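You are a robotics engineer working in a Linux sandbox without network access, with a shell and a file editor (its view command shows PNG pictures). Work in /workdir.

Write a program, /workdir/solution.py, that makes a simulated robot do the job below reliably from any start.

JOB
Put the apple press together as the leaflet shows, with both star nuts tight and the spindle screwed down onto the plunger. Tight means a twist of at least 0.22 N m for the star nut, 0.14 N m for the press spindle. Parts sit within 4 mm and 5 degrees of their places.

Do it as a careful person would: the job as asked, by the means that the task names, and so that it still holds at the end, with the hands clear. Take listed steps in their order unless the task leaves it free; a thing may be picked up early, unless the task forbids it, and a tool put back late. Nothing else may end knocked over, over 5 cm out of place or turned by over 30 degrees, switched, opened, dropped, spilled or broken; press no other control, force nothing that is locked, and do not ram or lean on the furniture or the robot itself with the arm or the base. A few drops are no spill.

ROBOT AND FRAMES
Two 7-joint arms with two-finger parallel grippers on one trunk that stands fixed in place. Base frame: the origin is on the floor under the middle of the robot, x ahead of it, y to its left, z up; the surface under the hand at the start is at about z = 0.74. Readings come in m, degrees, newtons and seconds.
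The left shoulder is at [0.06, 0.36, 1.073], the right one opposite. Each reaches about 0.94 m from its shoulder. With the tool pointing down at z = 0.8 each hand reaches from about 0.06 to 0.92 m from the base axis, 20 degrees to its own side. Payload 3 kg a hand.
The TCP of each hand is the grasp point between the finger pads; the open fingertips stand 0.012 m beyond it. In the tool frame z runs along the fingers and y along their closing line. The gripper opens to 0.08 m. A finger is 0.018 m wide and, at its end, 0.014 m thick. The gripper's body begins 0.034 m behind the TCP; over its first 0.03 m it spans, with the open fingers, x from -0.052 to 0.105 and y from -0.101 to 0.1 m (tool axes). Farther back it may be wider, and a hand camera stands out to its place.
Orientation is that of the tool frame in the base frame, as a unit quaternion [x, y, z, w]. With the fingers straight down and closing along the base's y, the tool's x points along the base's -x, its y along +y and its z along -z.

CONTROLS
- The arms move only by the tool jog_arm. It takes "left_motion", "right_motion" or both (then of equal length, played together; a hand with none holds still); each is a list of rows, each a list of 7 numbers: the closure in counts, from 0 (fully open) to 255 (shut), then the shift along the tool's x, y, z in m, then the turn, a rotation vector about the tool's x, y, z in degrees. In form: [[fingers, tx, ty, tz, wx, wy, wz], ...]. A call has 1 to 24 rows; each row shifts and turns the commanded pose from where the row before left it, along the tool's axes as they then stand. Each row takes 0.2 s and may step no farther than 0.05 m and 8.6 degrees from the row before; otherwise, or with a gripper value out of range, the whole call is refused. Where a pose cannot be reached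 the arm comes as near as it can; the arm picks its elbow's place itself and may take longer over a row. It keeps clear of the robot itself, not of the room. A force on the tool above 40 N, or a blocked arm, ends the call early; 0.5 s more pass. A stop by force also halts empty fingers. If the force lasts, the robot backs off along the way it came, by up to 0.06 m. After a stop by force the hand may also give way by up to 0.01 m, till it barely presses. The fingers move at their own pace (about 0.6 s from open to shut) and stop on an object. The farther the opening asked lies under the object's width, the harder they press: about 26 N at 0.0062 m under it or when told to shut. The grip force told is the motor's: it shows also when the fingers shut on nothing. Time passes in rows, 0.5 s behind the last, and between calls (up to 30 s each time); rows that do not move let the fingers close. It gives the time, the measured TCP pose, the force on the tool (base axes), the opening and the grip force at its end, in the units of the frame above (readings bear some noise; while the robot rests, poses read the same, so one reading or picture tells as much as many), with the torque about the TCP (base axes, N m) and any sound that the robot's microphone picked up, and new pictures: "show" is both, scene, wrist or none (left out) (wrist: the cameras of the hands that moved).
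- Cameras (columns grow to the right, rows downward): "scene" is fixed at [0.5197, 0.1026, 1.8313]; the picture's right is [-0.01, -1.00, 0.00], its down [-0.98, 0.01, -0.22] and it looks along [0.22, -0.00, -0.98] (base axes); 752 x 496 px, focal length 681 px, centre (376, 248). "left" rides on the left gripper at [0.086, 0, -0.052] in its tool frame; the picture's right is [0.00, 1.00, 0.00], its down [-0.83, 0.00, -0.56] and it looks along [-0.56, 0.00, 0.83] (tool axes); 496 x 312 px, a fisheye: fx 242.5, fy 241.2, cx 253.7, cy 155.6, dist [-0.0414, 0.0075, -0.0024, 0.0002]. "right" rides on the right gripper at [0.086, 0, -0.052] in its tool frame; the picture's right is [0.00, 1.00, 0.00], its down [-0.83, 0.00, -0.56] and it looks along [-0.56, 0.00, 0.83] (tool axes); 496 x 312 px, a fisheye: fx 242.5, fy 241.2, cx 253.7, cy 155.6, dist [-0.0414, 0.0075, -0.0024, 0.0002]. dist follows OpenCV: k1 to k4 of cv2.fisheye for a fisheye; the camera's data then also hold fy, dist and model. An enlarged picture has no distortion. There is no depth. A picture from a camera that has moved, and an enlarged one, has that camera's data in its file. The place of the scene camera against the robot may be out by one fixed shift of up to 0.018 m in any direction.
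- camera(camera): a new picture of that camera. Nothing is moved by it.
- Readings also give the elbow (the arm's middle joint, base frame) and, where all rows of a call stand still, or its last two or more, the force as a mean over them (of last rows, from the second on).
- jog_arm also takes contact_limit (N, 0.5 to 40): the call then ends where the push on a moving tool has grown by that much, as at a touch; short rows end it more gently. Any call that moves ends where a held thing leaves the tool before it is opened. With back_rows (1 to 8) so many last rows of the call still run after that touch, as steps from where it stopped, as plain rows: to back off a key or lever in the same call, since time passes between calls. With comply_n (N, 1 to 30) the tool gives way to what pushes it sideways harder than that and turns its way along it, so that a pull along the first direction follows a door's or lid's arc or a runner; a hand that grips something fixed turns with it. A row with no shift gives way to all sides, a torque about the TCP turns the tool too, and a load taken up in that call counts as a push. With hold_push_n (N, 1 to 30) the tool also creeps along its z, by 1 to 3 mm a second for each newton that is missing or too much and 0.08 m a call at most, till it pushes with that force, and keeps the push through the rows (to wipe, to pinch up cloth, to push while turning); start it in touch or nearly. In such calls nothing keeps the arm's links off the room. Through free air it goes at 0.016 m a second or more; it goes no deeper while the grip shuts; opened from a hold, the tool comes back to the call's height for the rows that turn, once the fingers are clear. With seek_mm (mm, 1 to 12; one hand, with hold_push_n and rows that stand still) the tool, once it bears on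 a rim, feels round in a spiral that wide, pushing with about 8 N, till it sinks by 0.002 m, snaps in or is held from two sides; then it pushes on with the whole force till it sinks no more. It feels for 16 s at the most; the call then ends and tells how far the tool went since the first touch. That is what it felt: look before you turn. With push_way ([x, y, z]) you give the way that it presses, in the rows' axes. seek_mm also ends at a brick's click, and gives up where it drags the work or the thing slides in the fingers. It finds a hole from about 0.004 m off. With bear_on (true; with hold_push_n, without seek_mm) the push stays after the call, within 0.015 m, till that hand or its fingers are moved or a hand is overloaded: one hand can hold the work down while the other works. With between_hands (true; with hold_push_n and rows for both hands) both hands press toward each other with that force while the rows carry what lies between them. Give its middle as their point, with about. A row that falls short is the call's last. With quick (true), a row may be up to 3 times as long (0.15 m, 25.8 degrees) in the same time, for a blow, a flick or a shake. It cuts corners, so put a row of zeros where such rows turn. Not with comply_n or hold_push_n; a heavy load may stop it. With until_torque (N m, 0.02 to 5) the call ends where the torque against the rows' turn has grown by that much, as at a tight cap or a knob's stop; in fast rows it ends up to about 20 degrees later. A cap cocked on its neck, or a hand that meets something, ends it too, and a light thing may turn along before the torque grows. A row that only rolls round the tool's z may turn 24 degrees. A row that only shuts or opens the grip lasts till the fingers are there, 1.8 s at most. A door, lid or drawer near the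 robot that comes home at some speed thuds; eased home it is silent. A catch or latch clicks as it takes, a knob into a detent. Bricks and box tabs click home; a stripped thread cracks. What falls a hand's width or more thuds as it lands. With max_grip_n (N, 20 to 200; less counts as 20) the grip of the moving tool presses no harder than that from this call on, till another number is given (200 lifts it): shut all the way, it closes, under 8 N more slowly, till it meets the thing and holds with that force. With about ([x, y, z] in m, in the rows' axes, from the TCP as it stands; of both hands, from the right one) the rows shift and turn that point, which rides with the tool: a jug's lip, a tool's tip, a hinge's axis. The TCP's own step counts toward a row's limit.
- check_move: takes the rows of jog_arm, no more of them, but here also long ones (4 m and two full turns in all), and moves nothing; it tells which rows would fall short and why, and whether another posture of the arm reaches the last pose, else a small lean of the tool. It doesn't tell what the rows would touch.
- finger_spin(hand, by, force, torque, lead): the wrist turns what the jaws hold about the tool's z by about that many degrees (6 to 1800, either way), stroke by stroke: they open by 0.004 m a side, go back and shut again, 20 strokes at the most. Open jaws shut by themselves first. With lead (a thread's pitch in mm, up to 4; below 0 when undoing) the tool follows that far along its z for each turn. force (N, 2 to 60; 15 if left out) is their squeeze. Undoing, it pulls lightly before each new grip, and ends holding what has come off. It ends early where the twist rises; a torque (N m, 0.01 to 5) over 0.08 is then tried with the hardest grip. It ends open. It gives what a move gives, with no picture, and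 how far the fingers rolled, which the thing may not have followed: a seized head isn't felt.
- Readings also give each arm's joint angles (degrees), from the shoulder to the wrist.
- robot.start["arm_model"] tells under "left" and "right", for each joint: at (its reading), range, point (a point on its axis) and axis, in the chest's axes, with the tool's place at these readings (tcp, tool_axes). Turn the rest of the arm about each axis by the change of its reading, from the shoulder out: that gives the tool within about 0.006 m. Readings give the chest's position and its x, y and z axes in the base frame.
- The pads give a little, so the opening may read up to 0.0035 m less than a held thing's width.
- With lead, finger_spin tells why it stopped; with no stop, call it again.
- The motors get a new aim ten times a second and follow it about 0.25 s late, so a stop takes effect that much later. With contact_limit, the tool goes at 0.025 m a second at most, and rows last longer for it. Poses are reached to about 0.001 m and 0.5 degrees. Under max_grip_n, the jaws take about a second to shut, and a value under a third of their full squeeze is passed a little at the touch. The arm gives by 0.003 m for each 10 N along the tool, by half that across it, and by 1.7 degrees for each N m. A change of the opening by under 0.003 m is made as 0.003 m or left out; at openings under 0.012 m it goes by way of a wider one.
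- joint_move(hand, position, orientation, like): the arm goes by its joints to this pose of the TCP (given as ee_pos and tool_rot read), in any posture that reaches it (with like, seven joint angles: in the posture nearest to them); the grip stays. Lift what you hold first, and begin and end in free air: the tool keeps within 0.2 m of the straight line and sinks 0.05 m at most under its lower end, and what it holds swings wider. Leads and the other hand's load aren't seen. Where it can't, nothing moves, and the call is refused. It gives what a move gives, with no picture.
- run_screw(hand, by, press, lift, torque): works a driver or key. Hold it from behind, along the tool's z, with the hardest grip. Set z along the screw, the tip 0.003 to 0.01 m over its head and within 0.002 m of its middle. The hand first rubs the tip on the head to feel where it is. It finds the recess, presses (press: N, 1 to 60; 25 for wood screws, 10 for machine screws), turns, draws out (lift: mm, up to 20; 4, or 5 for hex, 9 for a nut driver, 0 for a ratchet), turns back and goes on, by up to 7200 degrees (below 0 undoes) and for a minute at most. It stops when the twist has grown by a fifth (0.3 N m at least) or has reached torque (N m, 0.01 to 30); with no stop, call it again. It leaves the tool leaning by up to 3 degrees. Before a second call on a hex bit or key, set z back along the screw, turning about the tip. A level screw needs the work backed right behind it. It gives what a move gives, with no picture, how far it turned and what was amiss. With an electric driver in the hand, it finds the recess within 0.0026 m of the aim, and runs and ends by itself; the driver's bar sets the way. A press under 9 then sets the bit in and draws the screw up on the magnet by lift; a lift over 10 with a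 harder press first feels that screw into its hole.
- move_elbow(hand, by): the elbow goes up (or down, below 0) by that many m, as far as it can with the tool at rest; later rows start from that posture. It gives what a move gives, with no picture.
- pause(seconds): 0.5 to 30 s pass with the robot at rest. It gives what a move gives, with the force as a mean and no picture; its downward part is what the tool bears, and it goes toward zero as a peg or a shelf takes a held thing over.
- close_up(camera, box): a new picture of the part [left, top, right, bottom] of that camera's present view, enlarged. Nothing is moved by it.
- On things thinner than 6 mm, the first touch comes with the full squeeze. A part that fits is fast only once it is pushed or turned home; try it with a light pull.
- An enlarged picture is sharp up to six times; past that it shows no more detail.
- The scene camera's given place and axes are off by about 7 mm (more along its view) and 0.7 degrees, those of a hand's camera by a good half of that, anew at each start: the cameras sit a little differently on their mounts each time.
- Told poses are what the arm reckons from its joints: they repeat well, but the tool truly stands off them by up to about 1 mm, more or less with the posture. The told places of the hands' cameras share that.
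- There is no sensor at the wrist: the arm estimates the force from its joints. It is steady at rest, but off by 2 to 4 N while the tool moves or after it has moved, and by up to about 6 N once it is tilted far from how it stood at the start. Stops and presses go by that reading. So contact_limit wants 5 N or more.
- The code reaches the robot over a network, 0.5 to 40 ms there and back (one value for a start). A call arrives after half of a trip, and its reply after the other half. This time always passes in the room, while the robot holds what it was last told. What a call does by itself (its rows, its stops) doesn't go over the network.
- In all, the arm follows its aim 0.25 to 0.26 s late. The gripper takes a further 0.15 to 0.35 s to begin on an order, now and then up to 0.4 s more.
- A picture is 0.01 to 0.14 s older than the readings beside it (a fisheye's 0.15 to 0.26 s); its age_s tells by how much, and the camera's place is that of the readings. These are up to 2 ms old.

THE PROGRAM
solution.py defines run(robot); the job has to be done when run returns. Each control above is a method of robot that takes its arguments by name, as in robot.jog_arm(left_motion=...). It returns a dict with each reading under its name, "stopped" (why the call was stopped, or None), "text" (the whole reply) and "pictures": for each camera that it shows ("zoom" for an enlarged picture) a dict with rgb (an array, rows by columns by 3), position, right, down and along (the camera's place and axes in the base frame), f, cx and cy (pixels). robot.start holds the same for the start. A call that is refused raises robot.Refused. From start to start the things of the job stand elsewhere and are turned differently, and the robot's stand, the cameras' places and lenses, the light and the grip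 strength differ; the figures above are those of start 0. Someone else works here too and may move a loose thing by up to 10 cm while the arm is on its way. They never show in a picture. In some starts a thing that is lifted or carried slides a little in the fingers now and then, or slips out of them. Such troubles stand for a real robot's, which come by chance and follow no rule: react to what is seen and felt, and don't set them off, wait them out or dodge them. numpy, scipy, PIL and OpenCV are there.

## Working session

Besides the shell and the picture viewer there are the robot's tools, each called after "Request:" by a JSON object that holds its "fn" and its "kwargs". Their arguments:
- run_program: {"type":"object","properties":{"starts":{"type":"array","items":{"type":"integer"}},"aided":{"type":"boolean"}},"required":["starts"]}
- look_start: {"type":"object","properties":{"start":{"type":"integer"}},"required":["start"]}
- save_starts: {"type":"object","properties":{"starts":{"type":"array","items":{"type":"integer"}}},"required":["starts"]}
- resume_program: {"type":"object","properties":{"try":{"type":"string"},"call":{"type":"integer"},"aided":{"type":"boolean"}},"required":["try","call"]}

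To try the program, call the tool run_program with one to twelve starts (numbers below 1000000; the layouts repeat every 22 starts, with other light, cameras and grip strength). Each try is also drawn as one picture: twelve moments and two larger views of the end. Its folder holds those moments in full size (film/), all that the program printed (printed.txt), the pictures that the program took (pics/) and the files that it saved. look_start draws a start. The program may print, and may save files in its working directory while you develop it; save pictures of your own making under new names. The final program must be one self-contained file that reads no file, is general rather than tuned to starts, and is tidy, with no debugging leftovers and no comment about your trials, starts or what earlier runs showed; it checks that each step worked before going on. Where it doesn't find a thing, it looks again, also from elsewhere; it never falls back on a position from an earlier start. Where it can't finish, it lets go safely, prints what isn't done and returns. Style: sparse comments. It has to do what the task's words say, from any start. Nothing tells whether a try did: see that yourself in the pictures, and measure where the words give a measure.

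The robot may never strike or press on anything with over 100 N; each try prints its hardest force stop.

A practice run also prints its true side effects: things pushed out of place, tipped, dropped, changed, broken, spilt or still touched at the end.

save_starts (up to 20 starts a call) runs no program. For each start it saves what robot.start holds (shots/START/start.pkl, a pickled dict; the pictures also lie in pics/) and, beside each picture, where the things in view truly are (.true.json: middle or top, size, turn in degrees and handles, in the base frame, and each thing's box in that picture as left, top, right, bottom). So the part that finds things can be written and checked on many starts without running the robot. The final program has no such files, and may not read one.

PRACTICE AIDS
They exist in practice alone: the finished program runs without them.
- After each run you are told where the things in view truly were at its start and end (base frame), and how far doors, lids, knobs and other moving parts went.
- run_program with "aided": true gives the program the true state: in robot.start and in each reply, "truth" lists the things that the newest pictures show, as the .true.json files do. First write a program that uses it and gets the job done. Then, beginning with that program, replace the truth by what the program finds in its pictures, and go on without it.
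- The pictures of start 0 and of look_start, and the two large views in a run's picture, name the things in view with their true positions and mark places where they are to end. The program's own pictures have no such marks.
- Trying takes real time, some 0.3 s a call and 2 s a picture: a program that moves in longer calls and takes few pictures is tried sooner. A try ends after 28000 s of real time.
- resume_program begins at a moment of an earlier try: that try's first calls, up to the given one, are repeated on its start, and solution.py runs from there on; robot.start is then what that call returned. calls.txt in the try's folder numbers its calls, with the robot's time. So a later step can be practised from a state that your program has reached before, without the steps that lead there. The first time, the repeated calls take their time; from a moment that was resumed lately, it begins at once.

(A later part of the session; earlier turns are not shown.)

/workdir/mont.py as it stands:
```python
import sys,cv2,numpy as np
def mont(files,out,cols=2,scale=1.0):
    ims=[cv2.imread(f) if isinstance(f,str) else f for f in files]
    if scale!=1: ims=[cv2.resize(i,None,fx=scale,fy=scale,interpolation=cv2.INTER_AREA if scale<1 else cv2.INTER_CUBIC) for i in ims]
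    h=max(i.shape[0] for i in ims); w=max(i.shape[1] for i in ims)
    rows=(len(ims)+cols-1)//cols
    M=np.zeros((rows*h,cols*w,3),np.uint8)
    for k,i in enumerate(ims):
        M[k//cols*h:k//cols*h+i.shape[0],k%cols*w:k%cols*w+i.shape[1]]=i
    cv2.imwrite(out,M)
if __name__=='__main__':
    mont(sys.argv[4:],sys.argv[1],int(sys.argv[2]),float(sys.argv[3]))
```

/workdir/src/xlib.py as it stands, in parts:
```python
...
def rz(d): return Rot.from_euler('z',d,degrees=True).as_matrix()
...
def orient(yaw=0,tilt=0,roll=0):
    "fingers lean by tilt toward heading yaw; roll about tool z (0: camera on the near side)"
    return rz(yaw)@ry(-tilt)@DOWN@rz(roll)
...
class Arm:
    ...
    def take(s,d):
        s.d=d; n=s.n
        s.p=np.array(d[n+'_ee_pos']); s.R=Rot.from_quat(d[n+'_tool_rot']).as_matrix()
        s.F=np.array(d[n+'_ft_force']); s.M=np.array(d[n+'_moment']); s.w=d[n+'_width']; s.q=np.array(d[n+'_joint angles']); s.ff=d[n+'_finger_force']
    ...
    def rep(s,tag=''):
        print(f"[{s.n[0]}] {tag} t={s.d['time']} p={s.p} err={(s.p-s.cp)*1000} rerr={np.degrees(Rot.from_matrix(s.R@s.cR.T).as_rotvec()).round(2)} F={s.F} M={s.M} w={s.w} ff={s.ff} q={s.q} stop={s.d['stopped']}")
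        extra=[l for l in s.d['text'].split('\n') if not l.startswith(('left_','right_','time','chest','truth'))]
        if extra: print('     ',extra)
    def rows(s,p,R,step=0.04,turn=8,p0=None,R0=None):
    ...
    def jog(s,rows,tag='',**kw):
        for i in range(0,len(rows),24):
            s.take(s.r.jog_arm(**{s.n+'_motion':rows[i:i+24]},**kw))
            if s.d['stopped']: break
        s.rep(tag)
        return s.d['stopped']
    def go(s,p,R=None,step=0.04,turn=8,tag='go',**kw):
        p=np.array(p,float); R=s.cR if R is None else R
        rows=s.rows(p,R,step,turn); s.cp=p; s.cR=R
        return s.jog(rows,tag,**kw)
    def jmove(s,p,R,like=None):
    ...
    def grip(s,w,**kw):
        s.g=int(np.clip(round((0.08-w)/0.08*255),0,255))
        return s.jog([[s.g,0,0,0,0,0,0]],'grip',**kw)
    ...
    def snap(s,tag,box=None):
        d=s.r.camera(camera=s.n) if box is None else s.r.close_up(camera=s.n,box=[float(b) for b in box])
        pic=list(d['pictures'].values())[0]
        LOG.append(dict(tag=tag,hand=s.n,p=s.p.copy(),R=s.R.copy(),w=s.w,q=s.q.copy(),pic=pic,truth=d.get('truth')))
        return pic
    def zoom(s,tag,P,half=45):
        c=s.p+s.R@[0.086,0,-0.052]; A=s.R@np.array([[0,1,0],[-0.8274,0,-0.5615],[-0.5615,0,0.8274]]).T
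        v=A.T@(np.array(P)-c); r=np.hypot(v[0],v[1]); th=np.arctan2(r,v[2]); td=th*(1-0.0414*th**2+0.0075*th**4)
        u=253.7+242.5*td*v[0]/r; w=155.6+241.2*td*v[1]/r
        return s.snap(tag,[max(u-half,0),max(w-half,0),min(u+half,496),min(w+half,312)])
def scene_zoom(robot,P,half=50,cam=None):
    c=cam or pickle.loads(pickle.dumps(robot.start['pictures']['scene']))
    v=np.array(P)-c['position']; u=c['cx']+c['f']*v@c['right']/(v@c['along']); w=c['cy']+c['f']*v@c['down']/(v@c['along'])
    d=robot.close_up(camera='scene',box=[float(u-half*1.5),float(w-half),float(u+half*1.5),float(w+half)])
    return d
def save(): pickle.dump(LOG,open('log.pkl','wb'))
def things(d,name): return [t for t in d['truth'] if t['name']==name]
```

```bash
cd /workdir; cut -c1-330 runs/005_start2/printed.txt | head -48; ls runs/005_start2 runs/005_start2/pics
```

```text
[{'name': 'juice dish', 'centre': [0.678, 0.337, 0.755], 'size': [0.16, 0.16, 0.031], 'yaw': -89.0, 'tilt': 0, 'foot_top_z': [0.74, 0.771]}, {'name': 'slatted cage', 'centre': [0.779, 0.521, 0.782], 'size': [0.111, 0.111, 0.085], 'yaw': -69.0, 'tilt': 0, 'foot_top_z': [0.74, 0.825]}, {'name': 'press plunger', 'centre': [0.841, 0
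[l] go t=1.1 p=[0.5998 0.3004 1.0506] err=[-0.2  0.4  0.6] rerr=[0. 0. 0.] F=[-0.3 -0.3 -1. ] M=[-0.04 -0.02  0.14] w=0.08 ff=0.1 q=[  5.4   0.4   0.9 121.1   0.1  58.5   6.2] stop=None
      ["left joints allow a turn about the tool's z of: [210.0, -110.0]"]
[l] go t=1.9 p=[0.6005 0.2994 1.0498] err=[ 0.5 -0.6 -0.2] rerr=[0.   0.11 0.  ] F=[-0.7  0.6 -1. ] M=[-0.05  0.02  0.07] w=0.08 ff=0.2 q=[  5.5   0.6   0.9 121.    0.   58.4   6.4] stop=None
      ["left joints allow a turn about the tool's z of: [210.0, -110.0]"]
[l]  t=2.6 p=[0.6005 0.2995 1.0498] err=[ 0.5 -0.5 -0.2] rerr=[0.   0.11 0.  ] F=[-0.8  0.7 -0.8] M=[-0.05  0.02  0.08] w=0.08 ff=0.1 q=[  5.5   0.6   0.9 121.    0.   58.4   6.4] stop=None
      ["left joints allow a turn about the tool's z of: [210.0, -110.0]"]
[r] go t=4.2 p=[ 0.5497 -0.35    1.0499] err=[-0.3  0.  -0.1] rerr=[ 0.23 -0.11  0.11] F=[ 0.8 -1.2 -0.2] M=[0.19 0.23 0.13] w=0.08 ff=0.1 q=[  3.8  -8.5  -2.7 131.7  -0.3  56.7   1.3] stop=None
      ["right joints allow a turn about the tool's z of: [120.0, -210.0]"]
check [0.77, 0.01, 0.92] every row is in reach
check [0.77, 0.01, 0.96] every row is in reach
check [0.77, 0.01, 1.0] every row is in reach
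check [0.77, 0.01, 1.06] left hand would fall short: row 1 (row 1: the arm is stretched; short by 0.012 m and 0.0 degrees; no clear posture reaches the last pose from here; it does with the tool turned by [0.0, -30.0, 0.0] degrees about the base axes)
check [0.853, 0.326, 0.84] every row is in reach
check [0.853, 0.326, 0.95] every row is in reach
[l] go t=6.0 p=[0.7002 0.1004 0.9995] err=[ 0.2  0.4 -0.5] rerr=[ 0.07 -0.25 -0.04] F=[-0.1  0.8 -0.7] M=[-0.21 -0.07  0.04] w=0.08 ff=0.1 q=[15.4 28.8  8.3 89.  -4.8 62.3  4.7] stop=None
      ["left joints allow a turn about the tool's z of: [230.0, -120.0]"]
[l] go t=8.1 p=[0.7695 0.01   0.9607] err=[-0.5  0.   0.7] rerr=[0.   0.   0.08] F=[ 0.9  0.5 -0.5] M=[-0.05  0.08 -0.05] w=0.08 ff=0.1 q=[22.7 57.4  7.7 45.9 -6.7 77.   8.4] stop=None
      ["left joints allow a turn about the tool's z of: [220.0, -120.0]"]
[l] go t=9.6 p=[0.7697 0.0101 0.9596] err=[-0.3  0.1 -0.4] rerr=[ 0.11 -0.02  0.08] F=[ 0.5  0.2 -0.1] M=[-0.02  0.04 -0.11] w=0.08 ff=0.1 q=[22.7 57.4  7.7 46.  -6.7 76.8  8.4] stop=None
      ["left joints allow a turn about the tool's z of: [220.0, -120.0]"]
[l]  t=10.8 p=[0.7699 0.0103 0.9599] err=[-0.1  0.3 -0.1] rerr=[  0.14   0.1  -72.51] F=[ 1.1  0.2 -1. ] M=[0.09 0.06 0.2 ] w=0.08 ff=0.0 q=[ 18.5  58.4  17.   45.6 -14.8  77.6 -61.6] stop=None
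      ["left joints allow a turn about the tool's z of: [150.0, -190.0]"]
[l]  t=12.5 p=[0.7698 0.0098 0.9599] err=[-0.1 -0.5  0. ] rerr=[ -0.18  -0.31 144.82] F=[ 0.8  1.2 -1.5] M=[-0.1   0.08  0.02] w=0.08 ff=0.0 q=[27.6 57.2 -2.9 46.2  2.4 76.5 77.8] stop=None
      ["left joints allow a turn about the tool's z of: [300.0, -40.0]"]
[l] go t=14.9 p=[0.6016 0.3019 1.0494] err=[ 1.6  1.9 -0.6] rerr=[-0.34 -0.11 -0.46] F=[ 1.8 -0.6 -0.2] M=[-0.06  0.2  -0.09] w=0.08 ff=0.1 q=[  9.    0.7  -3.  121.1   0.4  58.1   5.2] stop=None
      ["left joints allow a turn about the tool's z of: [210.0, -110.0]"]
check [0.77, 0.01, 0.93] every row is in reach
[r] go t=17.1 p=[ 0.7008 -0.1002  0.9987] err=[ 0.8 -0.2 -1.3] rerr=[-0.29  0.3   0.04] F=[-0.2 -1.9  0.2] M=[ 0.17 -0.02  0.21] w=0.08 ff=0.1 q=[16.1 29.3  7.4 88.1 -4.2 63.2  4.4] stop=None
      ["right joints allow a turn about the tool's z of: [120.0, -230.0]"]
[r] go t=18.7 p=[0.7702 0.0098 0.9604] err=[ 0.2 -0.2  0.4] rerr=[-0.07 -0.25  0.04] F=[-0.2 -0.5 -0.2] M=[0.05 0.08 0.07] w=0.08 ff=0.1 q=[25.3 64.3  6.7 33.4 -6.4 82.4  9. ] stop=None
      ["right joints allow a turn about the tool's z of: [110.0, -220.0]"]
[r] go t=19.4 p=[0.7701 0.0096 0.9597] err=[ 0.1 -0.4 -0.3] rerr=[0.21 0.15 0.15] F=[ 0.2 -1.7  0. ] M=[0.27 0.13 0.06] w=0.08 ff=0.0 q=[25.2 65.6  6.9 31.1 -6.1 83.5  8.7] stop=None
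      ["right joints allow a turn about the tool's z of: [110.0, -220.0]"]
[r] go t=22.5 p=[ 0.5992 -0.1986  1.0501] err=[-0.8  1.4  0.1] rerr=[ 0.06 -0.32 -0.37] F=[ 0.4 -1.2 -0.6] M=[0.14 0.29 0.25] w=0.08 ff=0.1 q=[ 22.8   3.5  -6.2 117.4   0.5  58.7  86.7] stop=None
      ["right joints allow a turn about the tool's z of: [30.0, -290.0]"]
[r] go t=27.8 p=[ 0.5998 -0.2     1.0504] err=[-0.2  0.   0.4] rerr=[-0.15  0.21 11.43] F=[ 0.6 -1.5 -0.1] M=[0.24 0.14 0.03] w=0.08 ff=0.1 q=[  78.4   98.8 -118.8  110.1   88.6  120.1  118.7] stop=None
      ['right hand out of reach, approached as far as the arm can: row 11 (row 11: joint 2, 7 at its end (1 is at the shoulder); short by 0.0 m and 4.0 degrees)', "right joints allow a turn about the tool's z of: [0.0, -330.0]"]
[r] go t=28.6 p=[ 0.5997 -0.2001  1.0503] err=[-0.3 -0.1  0.3] rerr=[-15.09  30.51  10.99] F=[ 0.9 -1.2 -0.7] M=[0.2  0.13 0.03] w=0.08 ff=0.0 q=[  78.6   99.  -118.8  110.3   88.6  119.7  118.7] stop=None
      ['right hand out of reach, approached as far as the arm can: row 1 (row 1: joint 2, 7 at its end (1 is at the shoulder); short by 0.0 m and 7.0 degrees)', "right joints allow a turn about the tool's z of: [0.0, -330.0]"]
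[r] go t=29.3 p=[ 0.6007 -0.1986  1.051 ] err=[-99.3 -98.6   1. ] rerr=[-30.72  44.47  -6.03] F=[ 0.9 -0.7  0.1] M=[0.09 0.12 0.05] w=0.08 ff=0.0 q=[  78.8   98.7 -118.7  110.7   89.3  119.4  119. ] stop=None
      ['right hand out of reach, approached as far as the arm can: row 1 (row 1: joint 2, 7 at its end (1 is at the shoulder); short by 0.018 m and 7.0 degrees)', "right joints allow a turn about the tool's z of: [0.0, -330.0]"]
[l] go t=31.1 p=[0.4998 0.4996 1.0517] err=[-0.2 -0.4  1.7] rerr=[ 0.    0.34 -0.11] F=[ 0.9  0.  -0.3] M=[0.02 0.03 0.2 ] w=0.08 ff=0.0 q=[ -2.1 -13.7 -14.9 136.2  -4.3  57.4 -14.3] stop=None
      ["left joints allow a turn about the tool's z of: [200.0, -140.0]"]
[r] go t=31.8 p=[ 0.6011 -0.196   1.051 ] err=[-168.9 -406.     1. ] rerr=[-31.24  43.99  -5.81] F=[ 0.7 -1.  -0.1] M=[0.06 0.07 0.05] w=0.08 ff=0.0 q=[  79.1   99.  -118.7  110.7   89.4  119.   118.8] stop=None
      ['right hand out of reach, approached as far as the arm can: row 1 (row 1: joint 2, 7 at its end (1 is at the shoulder); short by 0.034 m and 4.0 degrees)', "right joints allow a turn about the tool's z of: [0.0, -330.0]"]
[r] go t=32.6 p=[ 0.6013 -0.1944  1.0511] err=[-168.7 -404.4   91.1] rerr=[-30.88  43.63  -5.77] F=[ 1.1 -1.6 -0.2] M=[0.14 0.11 0.04] w=0.08 ff=0.0 q=[  79.4   98.9 -118.6  111.    89.8  118.8  119. ] stop=None
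      ['right hand out of reach, approached as far as the arm can: row 1 (row 1: joint 2, 7 at its end (1 is at the shoulder); short by 0.036 m and 4.0 degrees)', "right joints allow a turn about the tool's z of: [0.0, -320.0]"]
runs/005_start2:
calls.txt
film
film.png
log.pkl
pics
printed.txt
solution.py

runs/005_start2/pics:
000_left.json
000_left.png
000_right.json
000_right.png
000_scene.json
000_scene.png
018_left.json
018_left.png
028_right.json
028_right.png
030_right.json
030_right.png
032_right.json
032_right.png
035_right.json
035_right.png
037_right.json
037_right.png
```

```bash
cd /workdir; python3 - <<'E'
import re
s=open('src/xlib.py').read()
s=s.replace("'chest','truth'))]","'chest','truth','left joints','right joints'))]")
s=s.replace("""        print(f"[{s.n[0]}] {tag} t={s.d['time']} p={s.p} err={(s.p-s.cp)*1000} rerr={np.degrees(Rot.from_matrix(s.R@s.cR.T).as_rotvec()).round(2)} F={s.F} M={s.M} w={s.w} ff={s.ff} q={s.q} stop={s.d['stopped']}")""",
"""        f=lambda v,n=1: ','.join(f'{x:.{n}f}' for x in v)
        print(f"[{s.n[0]}] {tag} t={s.d['time']} p={f(s.p*1000)} e={f((s.p-s.cp)*1000)} re={f(np.degrees(Rot.from_matrix(s.R@s.cR.T).as_rotvec()))} F={f(s.F)} M={f(s.M,2)} w={s.w*1000:.1f} ff={s.ff}"+(f" q={f(s.q,0)}" if tag in('go','jmove') else '')+(f" STOP {s.d['stopped']}" if s.d['stopped'] else ''))""")
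open('src/xlib.py','w').write(s)
E
cat > src/e2.py <<'E'
def tr(robot,name):
    d=robot.camera(camera='scene')
    print('   truth',[(t['centre'],t['tilt'],t['yaw'],t['foot_top_z']) for t in d.get('truth',[]) if t['name']==name])
def run(robot):
    L=Arm(robot,'left'); R=Arm(robot,'right')
    T=robot.start
    L.go([0.7,0.2,1.0],orient())
    for i in range(2): L.take(robot.pause(seconds=0.5)); L.rep('pause')
    for d in [0.0003]*4+[-0.0003]*4+[0.001,-0.001]:
        L.cp=L.cp+[0,d,0]; L.jog([[0,0,d,0,0,0,0]],'y%g'%d)
    for d in [0.0003]*4+[-0.0003]*4+[0.001,-0.001]:
        L.cp=L.cp+[-d,0,0]; L.jog([[0,d,0,0,0,0,0]],'x%g'%d)
    # dish
    c=np.array(things(T,'juice dish')[0]['centre']); c[2]=0.74
    Rg=orient(0,20,90)
    g=np.array([-0.0765,0,0.023])
    L.g=150
    L.go(c+g+[0,0,0.15],Rg); L.snap('dish_hover')
    L.go(c+g-Rg[:,2]*0.04); L.snap('dish_pre')
    L.go(c+g,step=0.01,contact_limit=8)
    L.grip(0); L.snap('dish_grip')
    L.go(c+g+[0,0,0.05],step=0.01); L.snap('dish_up'); tr(robot,'juice dish')
    b=np.array([0.77,0.11,0.758])
    L.go([0.58,0.25,0.83]); L.go([0.58,0.11,0.83]); L.go(b+g+[0,0,0.04]); L.snap('dish_over'); tr(robot,'juice dish')
    L.go(b+g+[0,0,-0.01],step=0.005,contact_limit=6); tr(robot,'juice dish')
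    L.grip(0.03)
    L.go(L.p-Rg[:,2]*0.05); tr(robot,'juice dish')
    L.go([0.65,0.11,1.0]); L.snap('dish_done')
    # cage
    c=np.array(things(T,'slatted cage')[0]['centre']); c[2]=0.74
    Rg=orient(20,0,90)
    g=rz(20)@[-0.0505,0,0.077]
    L.g=128
    L.go(c+g+[0,0,0.15],Rg); L.snap('cage_hover')
    L.go(c+g+[0,0,0.04]); L.snap('cage_pre')
    L.go(c+g,step=0.01,contact_limit=8)
    L.grip(0); L.snap('cage_grip')
    L.go(c+g+[0,0,0.06],step=0.01); L.snap('cage_up'); tr(robot,'slatted cage')
    L.go([0.6,0.45,0.88]); L.go([0.6,0.11,0.88]); L.go(b+g+[0,0,0.05]); L.snap('cage_over'); tr(robot,'slatted cage')
    L.go(b+g+[0,0,-0.01],step=0.005,contact_limit=6); tr(robot,'slatted cage')
    L.grip(0.03)
    L.go(L.p-Rg[:,2]*0.05); tr(robot,'slatted cage')
    L.go([0.7,0.11,1.0]); L.snap('cage_done')
    # plunger
    c=np.array(things(T,'press plunger')[0]['centre']); c[2]=0.74
    Rg=orient(0,0,45)
    g=np.array([0,0,0.104])
    L.g=30
    L.go([0.8,0.33,1.0],Rg)
    L.go(c+g+[0,0,0.06],Rg); L.snap('pl_pre')
    L.go(c+g,step=0.01,contact_limit=8)
    L.grip(0); L.snap('pl_grip')
    L.go(c+g+[0,0,0.06],step=0.01); L.snap('pl_up'); tr(robot,'press plunger')
    L.go([0.68,0.3,0.97]); L.go([0.68,0.11,0.97]); L.go(b+g+[0,0,0.105]); L.snap('pl_over'); tr(robot,'press plunger')
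    L.go(b+g+[0,0,-0.01],step=0.005,contact_limit=6); tr(robot,'press plunger')
    L.grip(0.06)
    L.go(L.p-Rg[:,2]*0.1); tr(robot,'press plunger'); L.snap('pl_done')
    save()
E
cat src/xlib.py src/e2.py > solution.py
```

```text
(no output)
```

Request:
{"fn": "run_program", "kwargs": {"starts": [2], "aided": true}}

```text
start 2: the program ran to its end; ended at 82 s after 87 calls; force stops 0; side effects: none; picture: runs/006_start2/film.png
truly, at the start (base frame, m): juice dish middle [0.678, 0.337, 0.755], turned -89.0 degrees; slatted cage middle [0.779, 0.521, 0.782], turned -69.0 degrees; press plunger middle [0.841, 0.362, 0.798], turned -70.0 degrees; spacer tube middle [0.91, -0.096, 0.851], turned -111.0 degrees; spacer tube middle [0.887, -0.156, 0.851], turned -111.0 degrees; cross beam middle [0.62, -0.11, 0.755], turned -91.0 degrees; star nut middle [0.775, -0.155, 0.751], turned -91.0 degrees; star nut middle [0.689, -0.144, 0.751], turned -56.0 degrees; press spindle middle [0.856, -0.236, 0.792], turned -111.0 degrees; peg block middle [0.883, -0.166, 0.78], turned -111.0 degrees; apple press base middle [0.77, 0.11, 0.832], turned -90.0 degrees
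truly, at the end (base frame, m): juice dish middle [0.771, 0.111, 0.772], turned -88.0 degrees; slatted cage middle [0.77, 0.11, 0.803], turned -68.0 degrees; press plunger middle [0.77, 0.111, 0.824], turned -71.0 degrees; spacer tube middle [0.91, -0.096, 0.851], turned -111.0 degrees; spacer tube middle [0.887, -0.156, 0.851], turned -111.0 degrees; cross beam middle [0.62, -0.11, 0.755], turned -91.0 degrees; star nut middle [0.775, -0.155, 0.751], turned -91.0 degrees; star nut middle [0.689, -0.144, 0.751], turned -56.0 degrees; press spindle middle [0.856, -0.236, 0.792], turned -111.0 degrees; apple press base middle [0.77, 0.11, 0.832], turned -90.0 degrees; leaflet middle [1.027, 0.284, 0.873], turned -94.0 degrees; peg block middle [0.883, -0.166, 0.78], turned -111.0 degrees
46])]
[l] grip t=58.7 p=722.4,91.7,838.5 e=-0.1,-1.0,13.5 re=0.2,-0.1,0.1 F=0.7,0.7,-0.8 M=-0.14,0.08,0.10 w=30.1 ff=0.1
[l] go t=59.6 p=723.0,92.5,887.8 e=0.6,0.8,-0.7 re=-0.2,0.1,-0.5 F=-0.4,-0.6,-1.5 M=-0.04,0.01,0.06 w=30.1 ff=0.1 q=26,41,-5,86,4,54,-51
   truth [([0.77, 0.11, 0.803], 0, -68.0, [0.761, 0.846])]
[l] go t=60.8 p=699.4,110.1,999.4 e=-0.6,0.1,-0.6 re=-0.3,0.0,0.1 F=-0.1,-0.4,-0.3 M=0.14,0.03,0.20 w=30.1 ff=0.1 q=26,28,-5,90,3,62,-50
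[l] go t=62.8 p=799.6,329.6,1001.9 e=-0.4,-0.4,1.9 re=0.2,-0.1,0.1 F=0.9,0.9,-0.5 M=-0.19,0.18,0.05 w=70.2 ff=0.0 q=12,40,-14,71,9,70,-47
[l] go t=64.1 p=840.9,362.8,902.4 e=-0.1,0.8,-1.6 re=-0.0,0.3,0.1 F=0.8,-0.8,-1.5 M=-0.07,0.22,0.09 w=70.2 ff=0.0 q=6,56,-12,57,11,68,-49
[l] go t=67.0 p=841.5,361.2,845.3 e=0.5,-0.8,1.3 re=0.0,0.1,0.1 F=0.3,0.6,-0.3 M=-0.09,0.14,0.06 w=70.2 ff=0.0 q=6,61,-11,57,11,63,-49
[l] grip t=68.7 p=841.5,361.1,845.3 e=0.5,-0.9,1.3 re=0.0,0.1,0.1 F=0.1,0.2,0.0 M=-0.04,0.17,0.08 w=33.6 ff=21.6
[l] go t=70.5 p=839.7,362.5,903.6 e=-1.3,0.5,-0.4 re=0.0,0.1,0.1 F=1.1,0.5,-2.6 M=-0.16,0.18,0.15 w=33.6 ff=21.6 q=6,56,-11,58,10,68,-49
   truth [([0.839, 0.363, 0.856], 0, -70.0, [0.798, 0.915])]
[l] go t=72.1 p=679.3,300.4,969.4 e=-0.7,0.4,-0.6 re=0.0,-0.5,-0.3 F=1.9,0.4,-1.3 M=-0.05,0.27,0.24 w=33.6 ff=21.6 q=19,19,-14,109,6,52,-44
[l] go t=73.6 p=681.5,110.7,970.4 e=1.5,0.7,0.4 re=-0.1,0.0,-0.0 F=0.4,0.9,-1.8 M=-0.17,0.09,0.10 w=33.6 ff=21.3 q=29,27,-8,97,4,57,-26
[l] go t=74.7 p=769.3,110.0,968.1 e=-0.7,0.0,1.1 re=-0.2,0.1,-0.0 F=-0.7,-1.0,-2.1 M=0.04,-0.03,0.07 w=33.6 ff=21.8 q=25,44,-9,69,7,68,-29
   truth [([0.769, 0.11, 0.92], 0, -71.0, [0.862, 0.979])]
[l] go t=79.7 p=769.6,110.2,871.4 e=-0.4,0.2,19.4 re=-0.1,-0.1,-0.0 F=0.8,0.5,-0.4 M=0.02,0.08,0.25 w=33.6 ff=21.7 q=25,50,-8,72,7,58,-29 STOP stopped in row 22 (left hand): the force on the tool changed by as much as was asked; the commanded pose now lies on the row's line, as far along as the tool got
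      ["stopped in row 22 (left hand): the force on the tool changed by as much as was asked; the commanded pose now lies on the row's line, as far along as the tool got"]
   truth [([0.77, 0.111, 0.824], 0, -71.0, [0.766, 0.882])]
[l] grip t=80.9 p=769.6,110.3,871.4 e=-0.4,0.3,19.4 re=-0.1,-0.1,-0.0 F=0.9,0.7,-0.4 M=0.01,0.11,0.24 w=59.6 ff=0.1
[l] go t=82.0 p=769.8,109.5,970.7 e=0.2,-0.8,-0.7 re=0.3,-0.1,-0.0 F=0.2,0.6,-0.4 M=-0.02,0.18,0.00 w=59.6 ff=0.1 q=25,44,-8,68,6,68,-28
   truth [([0.77, 0.111, 0.824], 0, -71.0, [0.766, 0.882])]
```

```bash
cd /workdir; cut -c1-150 runs/006_start2/printed.txt | grep -v '^      \[' | head -52; ls runs/006_start2/pics | grep left.png | tr '\n' ' '
```

```text
[l] go t=1.4 p=700.5,200.5,1000.2 e=0.5,0.5,0.2 re=0.1,0.2,0.0 F=0.8,0.5,-0.8 M=-0.03,0.10,0.09 w=80.0 ff=0.1 q=10,23,4,97,-2,60,15
[l] pause t=2.4 p=700.3,200.5,1000.2 e=0.3,0.5,0.2 re=0.0,0.0,0.0 F=0.0,0.5,-0.7 M=-0.16,0.06,0.02 w=80.0 ff=0.2
[l] pause t=3.4 p=700.3,200.5,1000.1 e=0.3,0.5,0.1 re=0.0,0.1,0.0 F=0.1,0.6,-0.7 M=-0.15,0.07,0.03 w=80.0 ff=0.2
[l] y0.0003 t=4.1 p=700.3,200.5,1000.1 e=0.3,0.2,0.1 re=0.0,0.1,0.0 F=0.0,0.5,-0.8 M=-0.14,0.06,0.04 w=80.0 ff=0.0
[l] y0.0003 t=4.9 p=700.3,200.5,1000.1 e=0.3,-0.1,0.1 re=0.0,0.1,0.0 F=0.0,0.5,-0.8 M=-0.16,0.06,0.02 w=80.0 ff=0.1
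[l] y0.0003 t=5.6 p=700.3,200.5,1000.1 e=0.3,-0.4,0.1 re=0.0,0.1,0.0 F=0.1,0.5,-0.7 M=-0.14,0.05,0.03 w=80.0 ff=0.1
[l] y0.0003 t=6.3 p=700.9,201.4,1000.3 e=0.9,0.2,0.3 re=0.0,0.1,0.0 F=-0.2,0.5,-0.7 M=-0.20,0.05,-0.09 w=80.0 ff=0.0
[l] y-0.0003 t=7.1 p=700.9,201.3,1000.3 e=0.9,0.4,0.3 re=0.0,0.1,0.0 F=-0.2,0.6,-0.8 M=-0.22,0.05,-0.09 w=80.0 ff=0.0
[l] y-0.0003 t=7.8 p=700.2,200.5,1000.3 e=0.2,-0.1,0.3 re=0.0,0.0,0.0 F=0.0,0.5,-0.4 M=-0.11,0.01,-0.08 w=80.0 ff=0.1
[l] y-0.0003 t=8.5 p=700.2,200.6,1000.3 e=0.2,0.3,0.3 re=0.0,0.1,0.0 F=-0.1,0.3,-0.3 M=-0.10,0.01,-0.07 w=80.0 ff=0.0
[l] y-0.0003 t=9.3 p=700.2,200.6,1000.2 e=0.2,0.6,0.2 re=0.0,0.1,0.0 F=-0.2,0.4,-0.4 M=-0.12,0.00,-0.06 w=80.0 ff=0.2
[l] y0.001 t=10.0 p=700.2,200.5,1000.3 e=0.2,-0.5,0.3 re=0.0,0.1,0.0 F=-0.1,0.3,-0.5 M=-0.10,-0.01,-0.07 w=80.0 ff=0.0
[l] y-0.001 t=10.7 p=700.2,200.6,1000.3 e=0.2,0.6,0.3 re=0.0,0.1,0.0 F=-0.1,0.4,-0.4 M=-0.12,0.00,-0.09 w=80.0 ff=0.1
[l] x0.0003 t=11.5 p=700.2,200.5,1000.3 e=0.5,0.5,0.3 re=0.0,0.1,0.0 F=-0.2,0.3,-0.5 M=-0.10,-0.01,-0.08 w=80.0 ff=0.1
[l] x0.0003 t=12.2 p=700.2,200.6,1000.3 e=0.8,0.6,0.3 re=0.0,0.1,0.0 F=-0.1,0.4,-0.5 M=-0.09,-0.01,-0.08 w=80.0 ff=0.1
[l] x0.0003 t=12.9 p=699.6,199.7,1000.3 e=0.5,-0.3,0.3 re=0.0,0.0,0.0 F=0.4,0.8,0.4 M=-0.20,0.09,0.04 w=80.0 ff=0.1
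[l] x0.0003 t=13.7 p=698.8,200.5,1000.5 e=-0.0,0.5,0.5 re=0.0,0.0,0.0 F=1.0,0.3,0.0 M=-0.03,0.15,0.00 w=80.0 ff=0.1
[l] x-0.0003 t=14.4 p=698.9,200.4,1000.4 e=-0.2,0.4,0.4 re=0.0,0.1,0.0 F=0.9,0.2,-0.2 M=-0.02,0.15,0.01 w=80.0 ff=0.0
[l] x-0.0003 t=15.1 p=699.6,199.7,1000.2 e=0.2,-0.3,0.2 re=0.0,0.1,0.0 F=0.9,-0.1,0.3 M=-0.06,0.09,-0.09 w=80.0 ff=0.0
[l] x-0.0003 t=15.9 p=699.6,199.8,1000.4 e=-0.1,-0.2,0.4 re=0.0,0.0,0.0 F=0.9,0.1,0.3 M=-0.07,0.09,-0.08 w=80.0 ff=0.1
[l] x-0.0003 t=16.6 p=700.4,200.8,1000.5 e=0.4,0.8,0.5 re=0.0,0.1,0.0 F=0.1,-1.0,-0.5 M=-0.06,0.06,-0.02 w=80.0 ff=0.0
[l] x0.001 t=17.3 p=699.8,199.9,1000.5 e=0.8,-0.1,0.5 re=0.0,0.0,0.0 F=0.2,0.1,-1.0 M=-0.22,0.13,-0.04 w=80.0 ff=0.2
[l] x-0.001 t=18.1 p=700.1,200.7,1000.4 e=0.1,0.7,0.4 re=0.0,0.1,0.0 F=-0.3,0.5,-0.2 M=-0.01,-0.06,0.07 w=80.0 ff=0.0
[l] go t=21.2 p=601.9,336.8,913.2 e=0.4,-0.2,0.2 re=0.1,-0.3,-0.1 F=1.6,0.4,1.4 M=0.10,0.28,0.09 w=33.1 ff=0.1 q=-10,9,11,142,-12,9,-78
[l] go t=22.4 p=588.1,336.7,800.7 e=0.3,-0.3,0.1 re=0.0,-0.4,-0.2 F=1.3,0.3,1.2 M=0.07,0.40,0.15 w=33.1 ff=0.0 q=5,26,-7,141,-24,-8,-67
[l] go t=24.6 p=601.5,337.2,762.8 e=0.0,0.2,-0.2 re=0.1,0.5,0.2 F=1.6,0.0,-0.1 M=0.17,0.21,0.25 w=33.1 ff=0.1 q=6,34,-7,136,-23,-10,-66
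[l] grip t=25.9 p=600.8,337.3,762.6 e=-0.7,0.3,-0.4 re=0.2,0.6,0.0 F=1.6,1.2,1.1 M=-0.17,0.21,0.17 w=4.6 ff=21.7
[l] go t=27.6 p=601.2,337.1,812.7 e=-0.3,0.1,-0.3 re=-0.0,-0.2,0.2 F=1.4,0.2,-3.1 M=-0.08,0.44,0.18 w=4.6 ff=21.7 q=2,25,-3,139,-24,-4,-67
   truth [([0.677, 0.339, 0.807], 1, -88.0, [0.789, 0.825])]
[l] go t=28.9 p=579.4,250.8,830.9 e=-0.6,0.8,0.9 re=-0.2,-0.1,-0.1 F=1.7,0.7,-2.9 M=-0.24,0.56,0.28 w=4.6 ff=21.3 q=21,21,-12,142,-22,-2,-58
[l] go t=30.2 p=580.4,109.6,829.5 e=0.4,-0.4,-0.5 re=0.0,-0.0,-0.0 F=1.4,2.1,-2.8 M=-0.15,0.38,-0.06 w=4.6 ff=22.3 q=43,26,-18,132,-17,5,-45
[l] go t=31.3 p=693.7,110.1,820.8 e=0.2,0.1,-0.2 re=-0.1,0.0,-0.0 F=-0.3,0.7,-2.7 M=0.04,0.15,0.28 w=4.6 ff=21.7 q=28,38,-7,110,-13,14,-55
   truth [([0.77, 0.111, 0.815], 1, -88.0, [0.798, 0.833])]
[l] go t=33.9 p=693.8,110.1,779.5 e=0.3,0.1,8.5 re=0.0,0.1,-0.1 F=1.3,0.4,-2.0 M=-0.12,0.25,0.14 w=4.6 ff=22.0 q=29,44,-8,108,-13,11,-54 STOP stopped 
   truth [([0.77, 0.111, 0.774], 1, -88.0, [0.756, 0.791])]
[l] grip t=35.1 p=693.8,109.9,779.6 e=0.3,-0.1,8.6 re=-0.1,0.0,-0.1 F=1.1,0.8,-0.2 M=-0.11,0.06,0.18 w=30.6 ff=0.0
[l] go t=36.0 p=676.7,110.1,826.3 e=0.0,0.2,-0.3 re=0.0,0.1,-0.1 F=1.1,0.2,0.2 M=-0.04,0.19,0.29 w=30.6 ff=0.0 q=30,36,-8,114,-14,13,-53
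   truth [([0.77, 0.111, 0.772], 0, -88.0, [0.757, 0.788])]
[l] go t=37.6 p=650.1,109.6,1000.0 e=0.1,-0.4,0.0 re=0.0,0.1,-0.1 F=1.4,0.3,-0.4 M=-0.03,0.35,0.32 w=30.6 ff=0.0 q=29,13,-5,118,-13,31,-56
[l] go t=40.5 p=728.7,504.3,968.8 e=-2.8,0.6,1.8 re=0.3,-0.2,0.2 F=0.6,0.2,-0.4 M=-0.21,0.14,0.11 w=39.6 ff=0.1 q=0,30,-14,93,8,58,-87
[l] go t=41.6 p=731.8,503.8,856.8 e=0.3,0.1,-0.2 re=-0.0,-0.3,0.2 F=0.1,0.9,-0.9 M=-0.31,0.15,0.20 w=39.6 ff=0.1 q=-0,40,-14,94,12,47,-89
[l] go t=43.8 p=731.0,503.3,816.5 e=-0.5,-0.4,-0.5 re=-0.2,0.5,0.2 F=1.5,0.0,0.2 M=-0.04,0.14,0.14 w=39.6 ff=0.0 q=-1,44,-13,93,13,45,-89
[l] grip t=45.1 p=731.2,502.9,816.8 e=-0.3,-0.8,-0.2 re=-0.0,0.2,0.1 F=0.7,-0.6,0.3 M=0.03,-0.01,-0.01 w=10.1 ff=21.7
[l] go t=47.1 p=731.4,503.9,877.0 e=-0.1,0.2,0.0 re=0.2,0.3,-0.4 F=2.4,-0.1,-2.8 M=-0.17,0.35,0.08 w=10.1 ff=22.0 q=-0,38,-14,94,11,50,-89
   truth [([0.779, 0.521, 0.842], 0, -69.0, [0.799, 0.886])]
[l] go t=49.3 p=600.5,449.7,879.8 e=0.5,-0.3,-0.2 re=-0.3,0.0,0.1 F=0.9,-0.1,-2.1 M=-0.12,0.34,0.19 w=10.1 ff=22.7 q=5,17,-14,128,7,36,-84
[l] go t=52.4 p=600.6,111.0,880.3 e=0.6,1.0,0.3 re=-0.1,-0.1,0.1 F=1.0,0.4,-3.7 M=-0.13,0.28,0.11 w=10.1 ff=22.1 q=30,23,-5,118,3,39,-47
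[l] go t=54.5 p=722.8,92.3,885.1 e=0.3,-0.4,0.1 re=0.2,-0.1,0.1 F=0.8,0.7,-2.1 M=-0.19,0.30,0.13 w=10.1 ff=21.9 q=27,41,-6,86,5,53,-50
   truth [([0.771, 0.11, 0.85], 0, -68.0, [0.807, 0.893])]
[l] go t=57.5 p=722.4,91.7,838.3 e=-0.1,-1.0,13.3 re=0.2,-0.1,0.1 F=1.3,1.3,-2.8 M=-0.20,0.23,0.16 w=10.1 ff=22.2 q=26,46,-5,86,5,49,-50 STOP stopped 
   truth [([0.77, 0.11, 0.804], 0, -68.0, [0.761, 0.846])]
[l] grip t=58.7 p=722.4,91.7,838.5 e=-0.1,-1.0,13.5 re=0.2,-0.1,0.1 F=0.7,0.7,-0.8 M=-0.14,0.08,0.10 w=30.1 ff=0.1
000_left.png 029_left.png 031_left.png 034_left.png 037_left.png 042_left.png 050_left.png 052_left.png 055_left.png 058_left.png 061_left.png 067_left.png 075_left.png 078_left.png 082_left.png 084_left.png 089_left.png 096_left.png 
```

```bash
cd /workdir; python3 mont.py v/a.png 3 1 $(ls runs/006_start2/pics/*_left.png | sed -n '2,13p')
```

```text
(no output)
```

View /workdir/v/a.png

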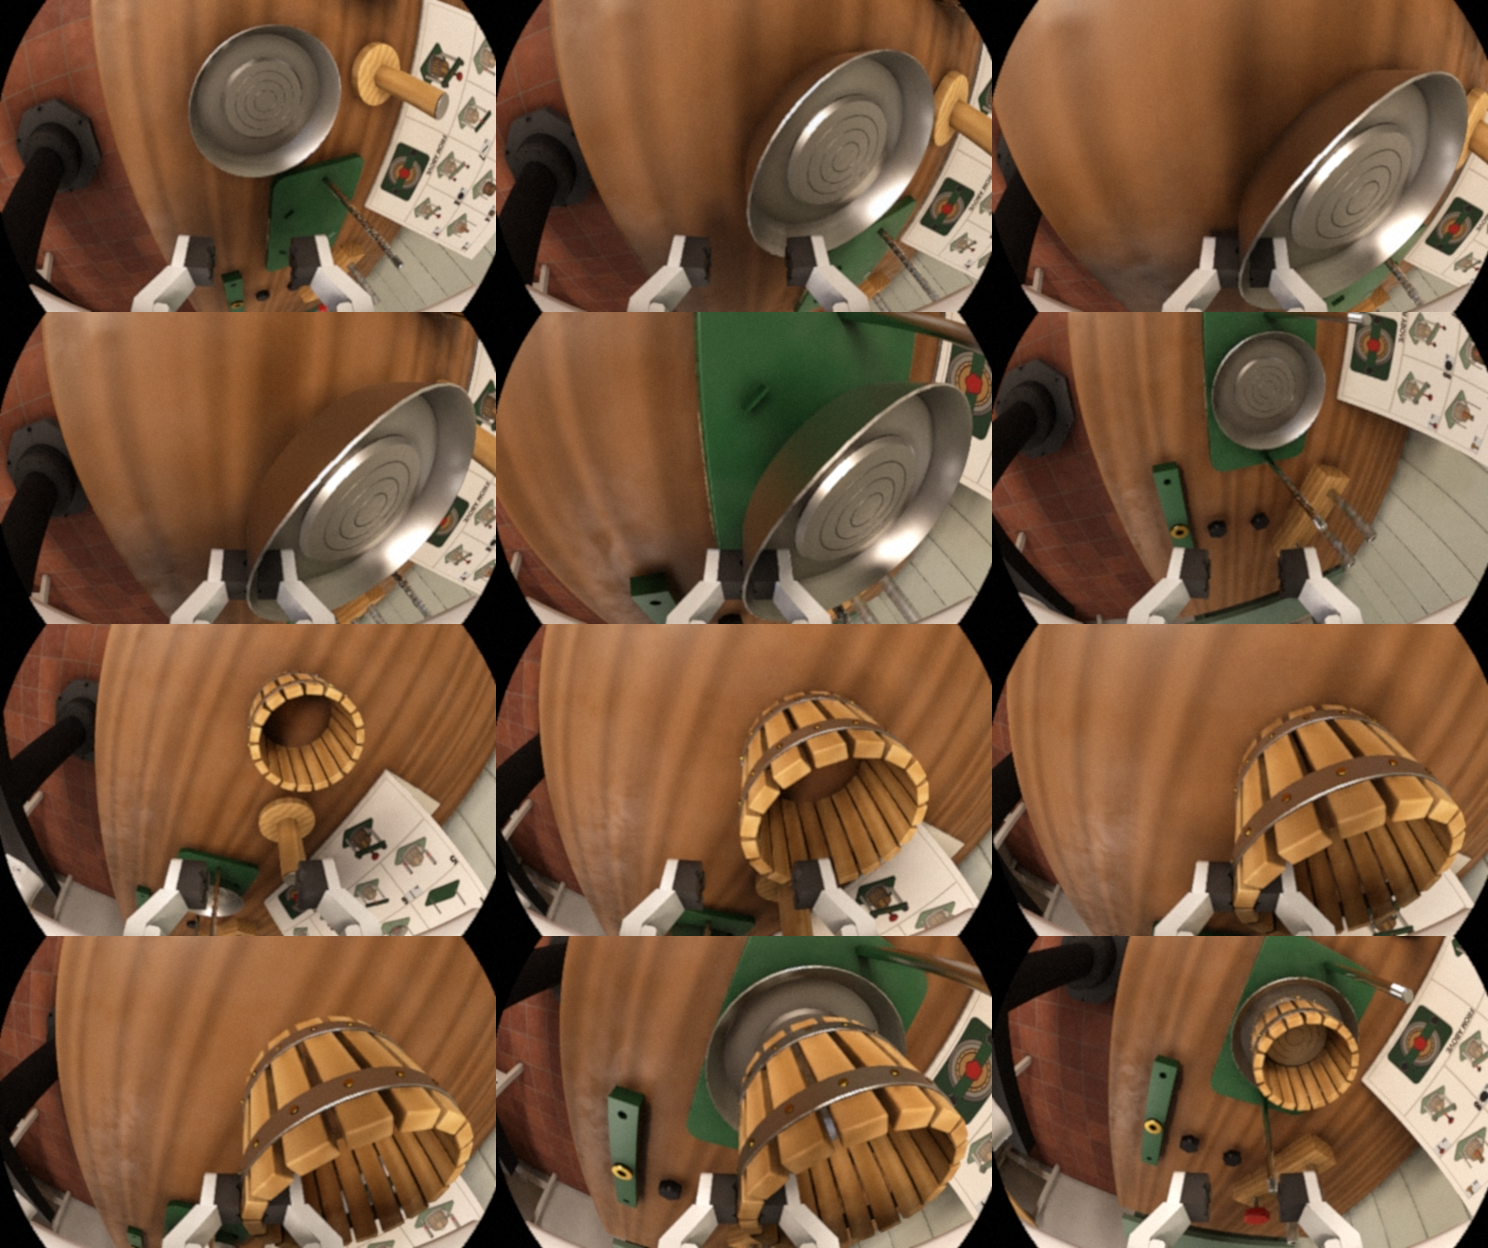

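```bash
cd /workdir; python3 - <<'E'
s=open('src/xlib.py').read()
s=s.replace("rows=s.rows(p,R,step,turn); s.cp=p; s.cR=R\n        return s.jog(rows,tag,**kw)",
"rows=s.rows(p,R,step,turn,s.cp,s.cR); p0=s.cp; s.cp=p; s.cR=R\n        st=s.jog(rows,tag,**kw)\n        if st:\n            u=(p-p0)/max(np.linalg.norm(p-p0),1e-9); s.cp=p0+u*((s.p-p0)@u)\n        return st")
s=s.replace("""f" STOP {s.d['stopped']}" if""","""f" STOP" if""").replace("if extra: print('     ',extra)","extra=[e for e in extra if 'changed by as much as was asked' not in e]\n        if extra: print('     ',extra)")
s=s.replace("        s.rep(tag)\n","        if tag is not None: s.rep(tag)\n")
s+='''
def tr(robot,name):
    d=robot.camera(camera='scene')
    print('   truth',[(t['centre'],t['tilt'],t['yaw'],t['foot_top_z']) for t in d.get('truth',[]) if t['name']==name])
    return [t for t in d.get('truth',[]) if t['name']==name]
def probe(A,p0,offs,depth=0.012,lim=5):
    out=[]
    for o in offs:
        p=p0+[o[0]/1000,o[1]/1000,0]
        A.go(p,tag=None); a=A.p.copy()
        st=A.go(p-[0,0,depth],step=0.002,contact_limit=lim,tag=None)
        print('probe',o,'at',((a-p0)*1000).round(1),'->',((A.p-p0)*1000).round(1),'F',A.F,'STOP' if st else 'in')
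        A.go(p,step=0.01,tag=None)
'''
open('src/xlib.py','w').write(s)
E
cat > src/e3.py <<'E'
def run(robot):
    L=Arm(robot,'left'); R=Arm(robot,'right')
    L.grip(0.08)
    L.go([0.6,0.35,1.05],orient())
    c=np.array([0.887,-0.156,0.906])
    Rg=orient(0,50,0)
    R.g=90
    R.go(c+[-0.1,0,0.12],Rg); R.snap('t_hover')
    R.go(c-Rg[:,2]*0.06); R.snap('t_pre')
    R.go(c,step=0.01,contact_limit=8); R.snap('t_at')
    R.grip(0); R.snap('t_grip'); g=R.p.copy()
    R.go(c+[0,0,0.06],step=0.01); tr(robot,'spacer tube')
    R.go([0.8,-0.1,1.07]); 
    p0=np.array([0.77,0.01,0.924+0.121+0.005])+(g-c)
    R.go(p0); R.snap('t_over'); tr(robot,'spacer tube')
    L.go([0.72,0.2,1.0],orient(-80,40,0)); L.snap('obs'); L.zoom('obs',[0.77,0.01,0.924],30)
    scene_zoom(robot,[0.77,0.01,0.94],40)
    probe(R,p0,[(0,0),(0,1),(0,2),(0,3),(0,-1),(0,-2),(0,-3),(1,0),(2,0),(3,0),(-1,0),(-2,0),(-3,0)])
    R.go(p0); tr(robot,'spacer tube'); L.zoom('obs',[0.77,0.01,0.924],30)
    save()
E
cat src/xlib.py src/e3.py > solution.py
```

```text
(no output)
```

Request:
{"fn": "resume_program", "kwargs": {"try": "006_start2", "call": 87, "aided": true}}

```text
start 2: the program crashed; ended at 101 s after 19 calls; force stops 0; side effects: press tube1 is still touched; picture: runs/007_start2/film.png
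truly, at the start (base frame, m): juice dish middle [0.678, 0.337, 0.755], turned -89.0 degrees; slatted cage middle [0.779, 0.521, 0.782], turned -69.0 degrees; press plunger middle [0.841, 0.362, 0.798], turned -70.0 degrees; spacer tube middle [0.91, -0.096, 0.851], turned -111.0 degrees; spacer tube middle [0.887, -0.156, 0.851], turned -111.0 degrees; cross beam middle [0.62, -0.11, 0.755], turned -91.0 degrees; star nut middle [0.775, -0.155, 0.751], turned -91.0 degrees; star nut middle [0.689, -0.144, 0.751], turned -56.0 degrees; press spindle middle [0.856, -0.236, 0.792], turned -111.0 degrees; peg block middle [0.883, -0.166, 0.78], turned -111.0 degrees; apple press base middle [0.77, 0.11, 0.832], turned -90.0 degrees
truly, at the end (base frame, m): juice dish middle [0.771, 0.111, 0.772], turned -88.0 degrees; slatted cage middle [0.77, 0.11, 0.803], turned -68.0 degrees; press plunger middle [0.77, 0.111, 0.824], turned -71.0 degrees; spacer tube middle [0.91, -0.096, 0.851], turned -111.0 degrees; spacer tube middle [0.77, 0.01, 0.996], turned -112.0 degrees; cross beam middle [0.62, -0.11, 0.755], turned -91.0 degrees; star nut middle [0.775, -0.155, 0.751], turned -91.0 degrees; star nut middle [0.689, -0.144, 0.751], turned -56.0 degrees; press spindle middle [0.856, -0.236, 0.792], turned -111.0 degrees; apple press base middle [0.77, 0.11, 0.832], turned -90.0 degrees; peg block middle [0.883, -0.166, 0.78], turned -111.0 degrees; leaflet middle [1.027, 0.284, 0.873], turned -94.0 degrees
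[l] grip t=83.2 p=769.6,109.2,971.3 e=-0.1,-0.2,0.5 re=0.0,0.0,0.0 F=1.4,0.0,-0.3 M=-0.04,0.37,0.07 w=79.6 ff=0.0
[l] go t=85.3 p=598.8,349.5,1050.6 e=-1.2,-0.5,0.6 re=-0.1,0.2,0.6 F=1.9,0.3,-1.0 M=-0.09,0.51,0.22 w=79.6 ff=0.0 q=21,-0,-20,122,0,58,2
[r] go t=87.3 p=786.6,-156.0,1026.0 e=-0.4,0.0,0.0 re=-0.1,-0.1,-0.0 F=0.2,1.0,0.6 M=-0.31,0.39,0.01 w=52.0 ff=0.0 q=34,29,-25,104,-51,2,67
[r] go t=88.6 p=840.5,-156.1,944.4 e=-0.5,-0.1,-0.2 re=-0.1,-0.1,-0.0 F=0.4,0.4,-0.9 M=-0.05,0.31,0.08 w=52.0 ff=0.0 q=29,45,-24,90,-46,-2,67
[r] go t=91.5 p=886.5,-156.4,906.3 e=-0.5,-0.4,0.3 re=-0.1,-0.1,-0.0 F=0.2,0.9,-0.9 M=-0.11,0.39,-0.14 w=52.0 ff=0.1 q=22,56,-16,76,-42,2,60
[r] grip t=93.3 p=886.5,-156.3,906.3 e=-0.5,-0.3,0.3 re=-0.0,-0.2,0.1 F=0.3,1.0,-1.1 M=-0.10,0.39,-0.15 w=19.3 ff=21.7
[r] go t=95.2 p=887.0,-156.1,966.4 e=0.0,-0.1,0.4 re=-0.1,-0.2,-0.0 F=0.0,1.2,-1.1 M=-0.14,0.34,-0.10 w=19.3 ff=22.1 q=19,49,-10,78,-41,6,54
   truth [([0.91, -0.096, 0.851], 0, -111.0, [0.785, 0.918]), ([0.887, -0.156, 0.912], 0, -112.0, [0.845, 0.978])]
[r] go t=96.8 p=799.9,-100.1,1069.9 e=-0.1,-0.1,-0.1 re=-0.1,-0.2,-0.0 F=-0.6,1.3,-1.3 M=-0.25,0.41,-0.07 w=19.3 ff=22.4 q=28,28,-13,96,-47,12,62
[r] go t=97.9 p=770.2,9.0,1050.3 e=0.7,-0.7,0.0 re=-0.2,-0.1,-0.1 F=-0.9,1.3,-1.5 M=-0.30,0.30,-0.03 w=19.3 ff=22.5 q=39,33,-15,90,-50,20,72
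   truth [([0.91, -0.096, 0.851], 0, -111.0, [0.785, 0.918]), ([0.77, 0.009, 0.995], 0, -112.0, [0.929, 1.062])]
[l] go t=100.8 p=719.9,200.0,1000.4 e=-0.1,0.0,0.4 re=-0.0,-0.0,0.4 F=2.1,-0.2,1.1 M=0.18,0.33,0.14 w=79.6 ff=0.0 q=13,23,-8,103,54,55,-106
Traceback (most recent call last):
  File "solution.py", line 107, in run
    scene_zoom(robot,[0.77,0.01,0.94],40)
    ~~~~~~~~~~^^^^^^^^^^^^^^^^^^^^^^^^^^^
  File "solution.py", line 72, in scene_zoom
    c=cam or pickle.loads(pickle.dumps(robot.start['pictures']['scene']))
                                       ~~~~~~~~~~~~~~~~~~~~~~~^^^^^^^^^
KeyError: 'scene'
```

```bash
cd /workdir; tail -4 runs/007_start2/calls.txt; sed -i "s/c=cam or pickle.loads(pickle.dumps(robot.start\['pictures'\]\['scene'\]))/c=cam or robot.camera(camera='scene')['pictures']['scene']/" src/xlib.py
cat > src/e3b.py <<'E'
def run(robot):
    L=Arm(robot,'left'); R=Arm(robot,'right')
    R.jog([[255,0,0,0,0,0,0]])
    R.cp=p0=np.array([0.7695,0.0097,1.0503]); R.cR=orient(0,50,0)
    probe(R,p0,[(0,0),(0,1),(0,2),(0,3),(0,-1),(0,-2),(0,-3),(1,0),(2,0),(3,0),(-1,0),(-2,0),(-3,0)])
    R.go(p0); tr(robot,'spacer tube'); L.zoom('obs',[0.77,0.01,0.924],30)
    save()
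E
cat src/xlib.py src/e3b.py > solution.py; P=runs/007_start2/pics; ls $P; python3 mont.py v/a.png 3 1 $(ls $P/*_right.png $P/*_left.png $P/*zoom.png| sort | tail -6)
```

```text
103 98.0 s camera
104 100.8 s jog_arm
105 100.9 s camera
106 100.9 s close_up
102_left.json
102_left.png
107_right.json
107_right.png
109_right.json
109_right.png
111_right.json
111_right.png
114_right.json
114_right.png
116_scene.json
116_scene.png
119_right.json
119_right.png
120_scene.json
120_scene.png
122_left.json
122_left.png
123_zoom.json
123_zoom.png
```

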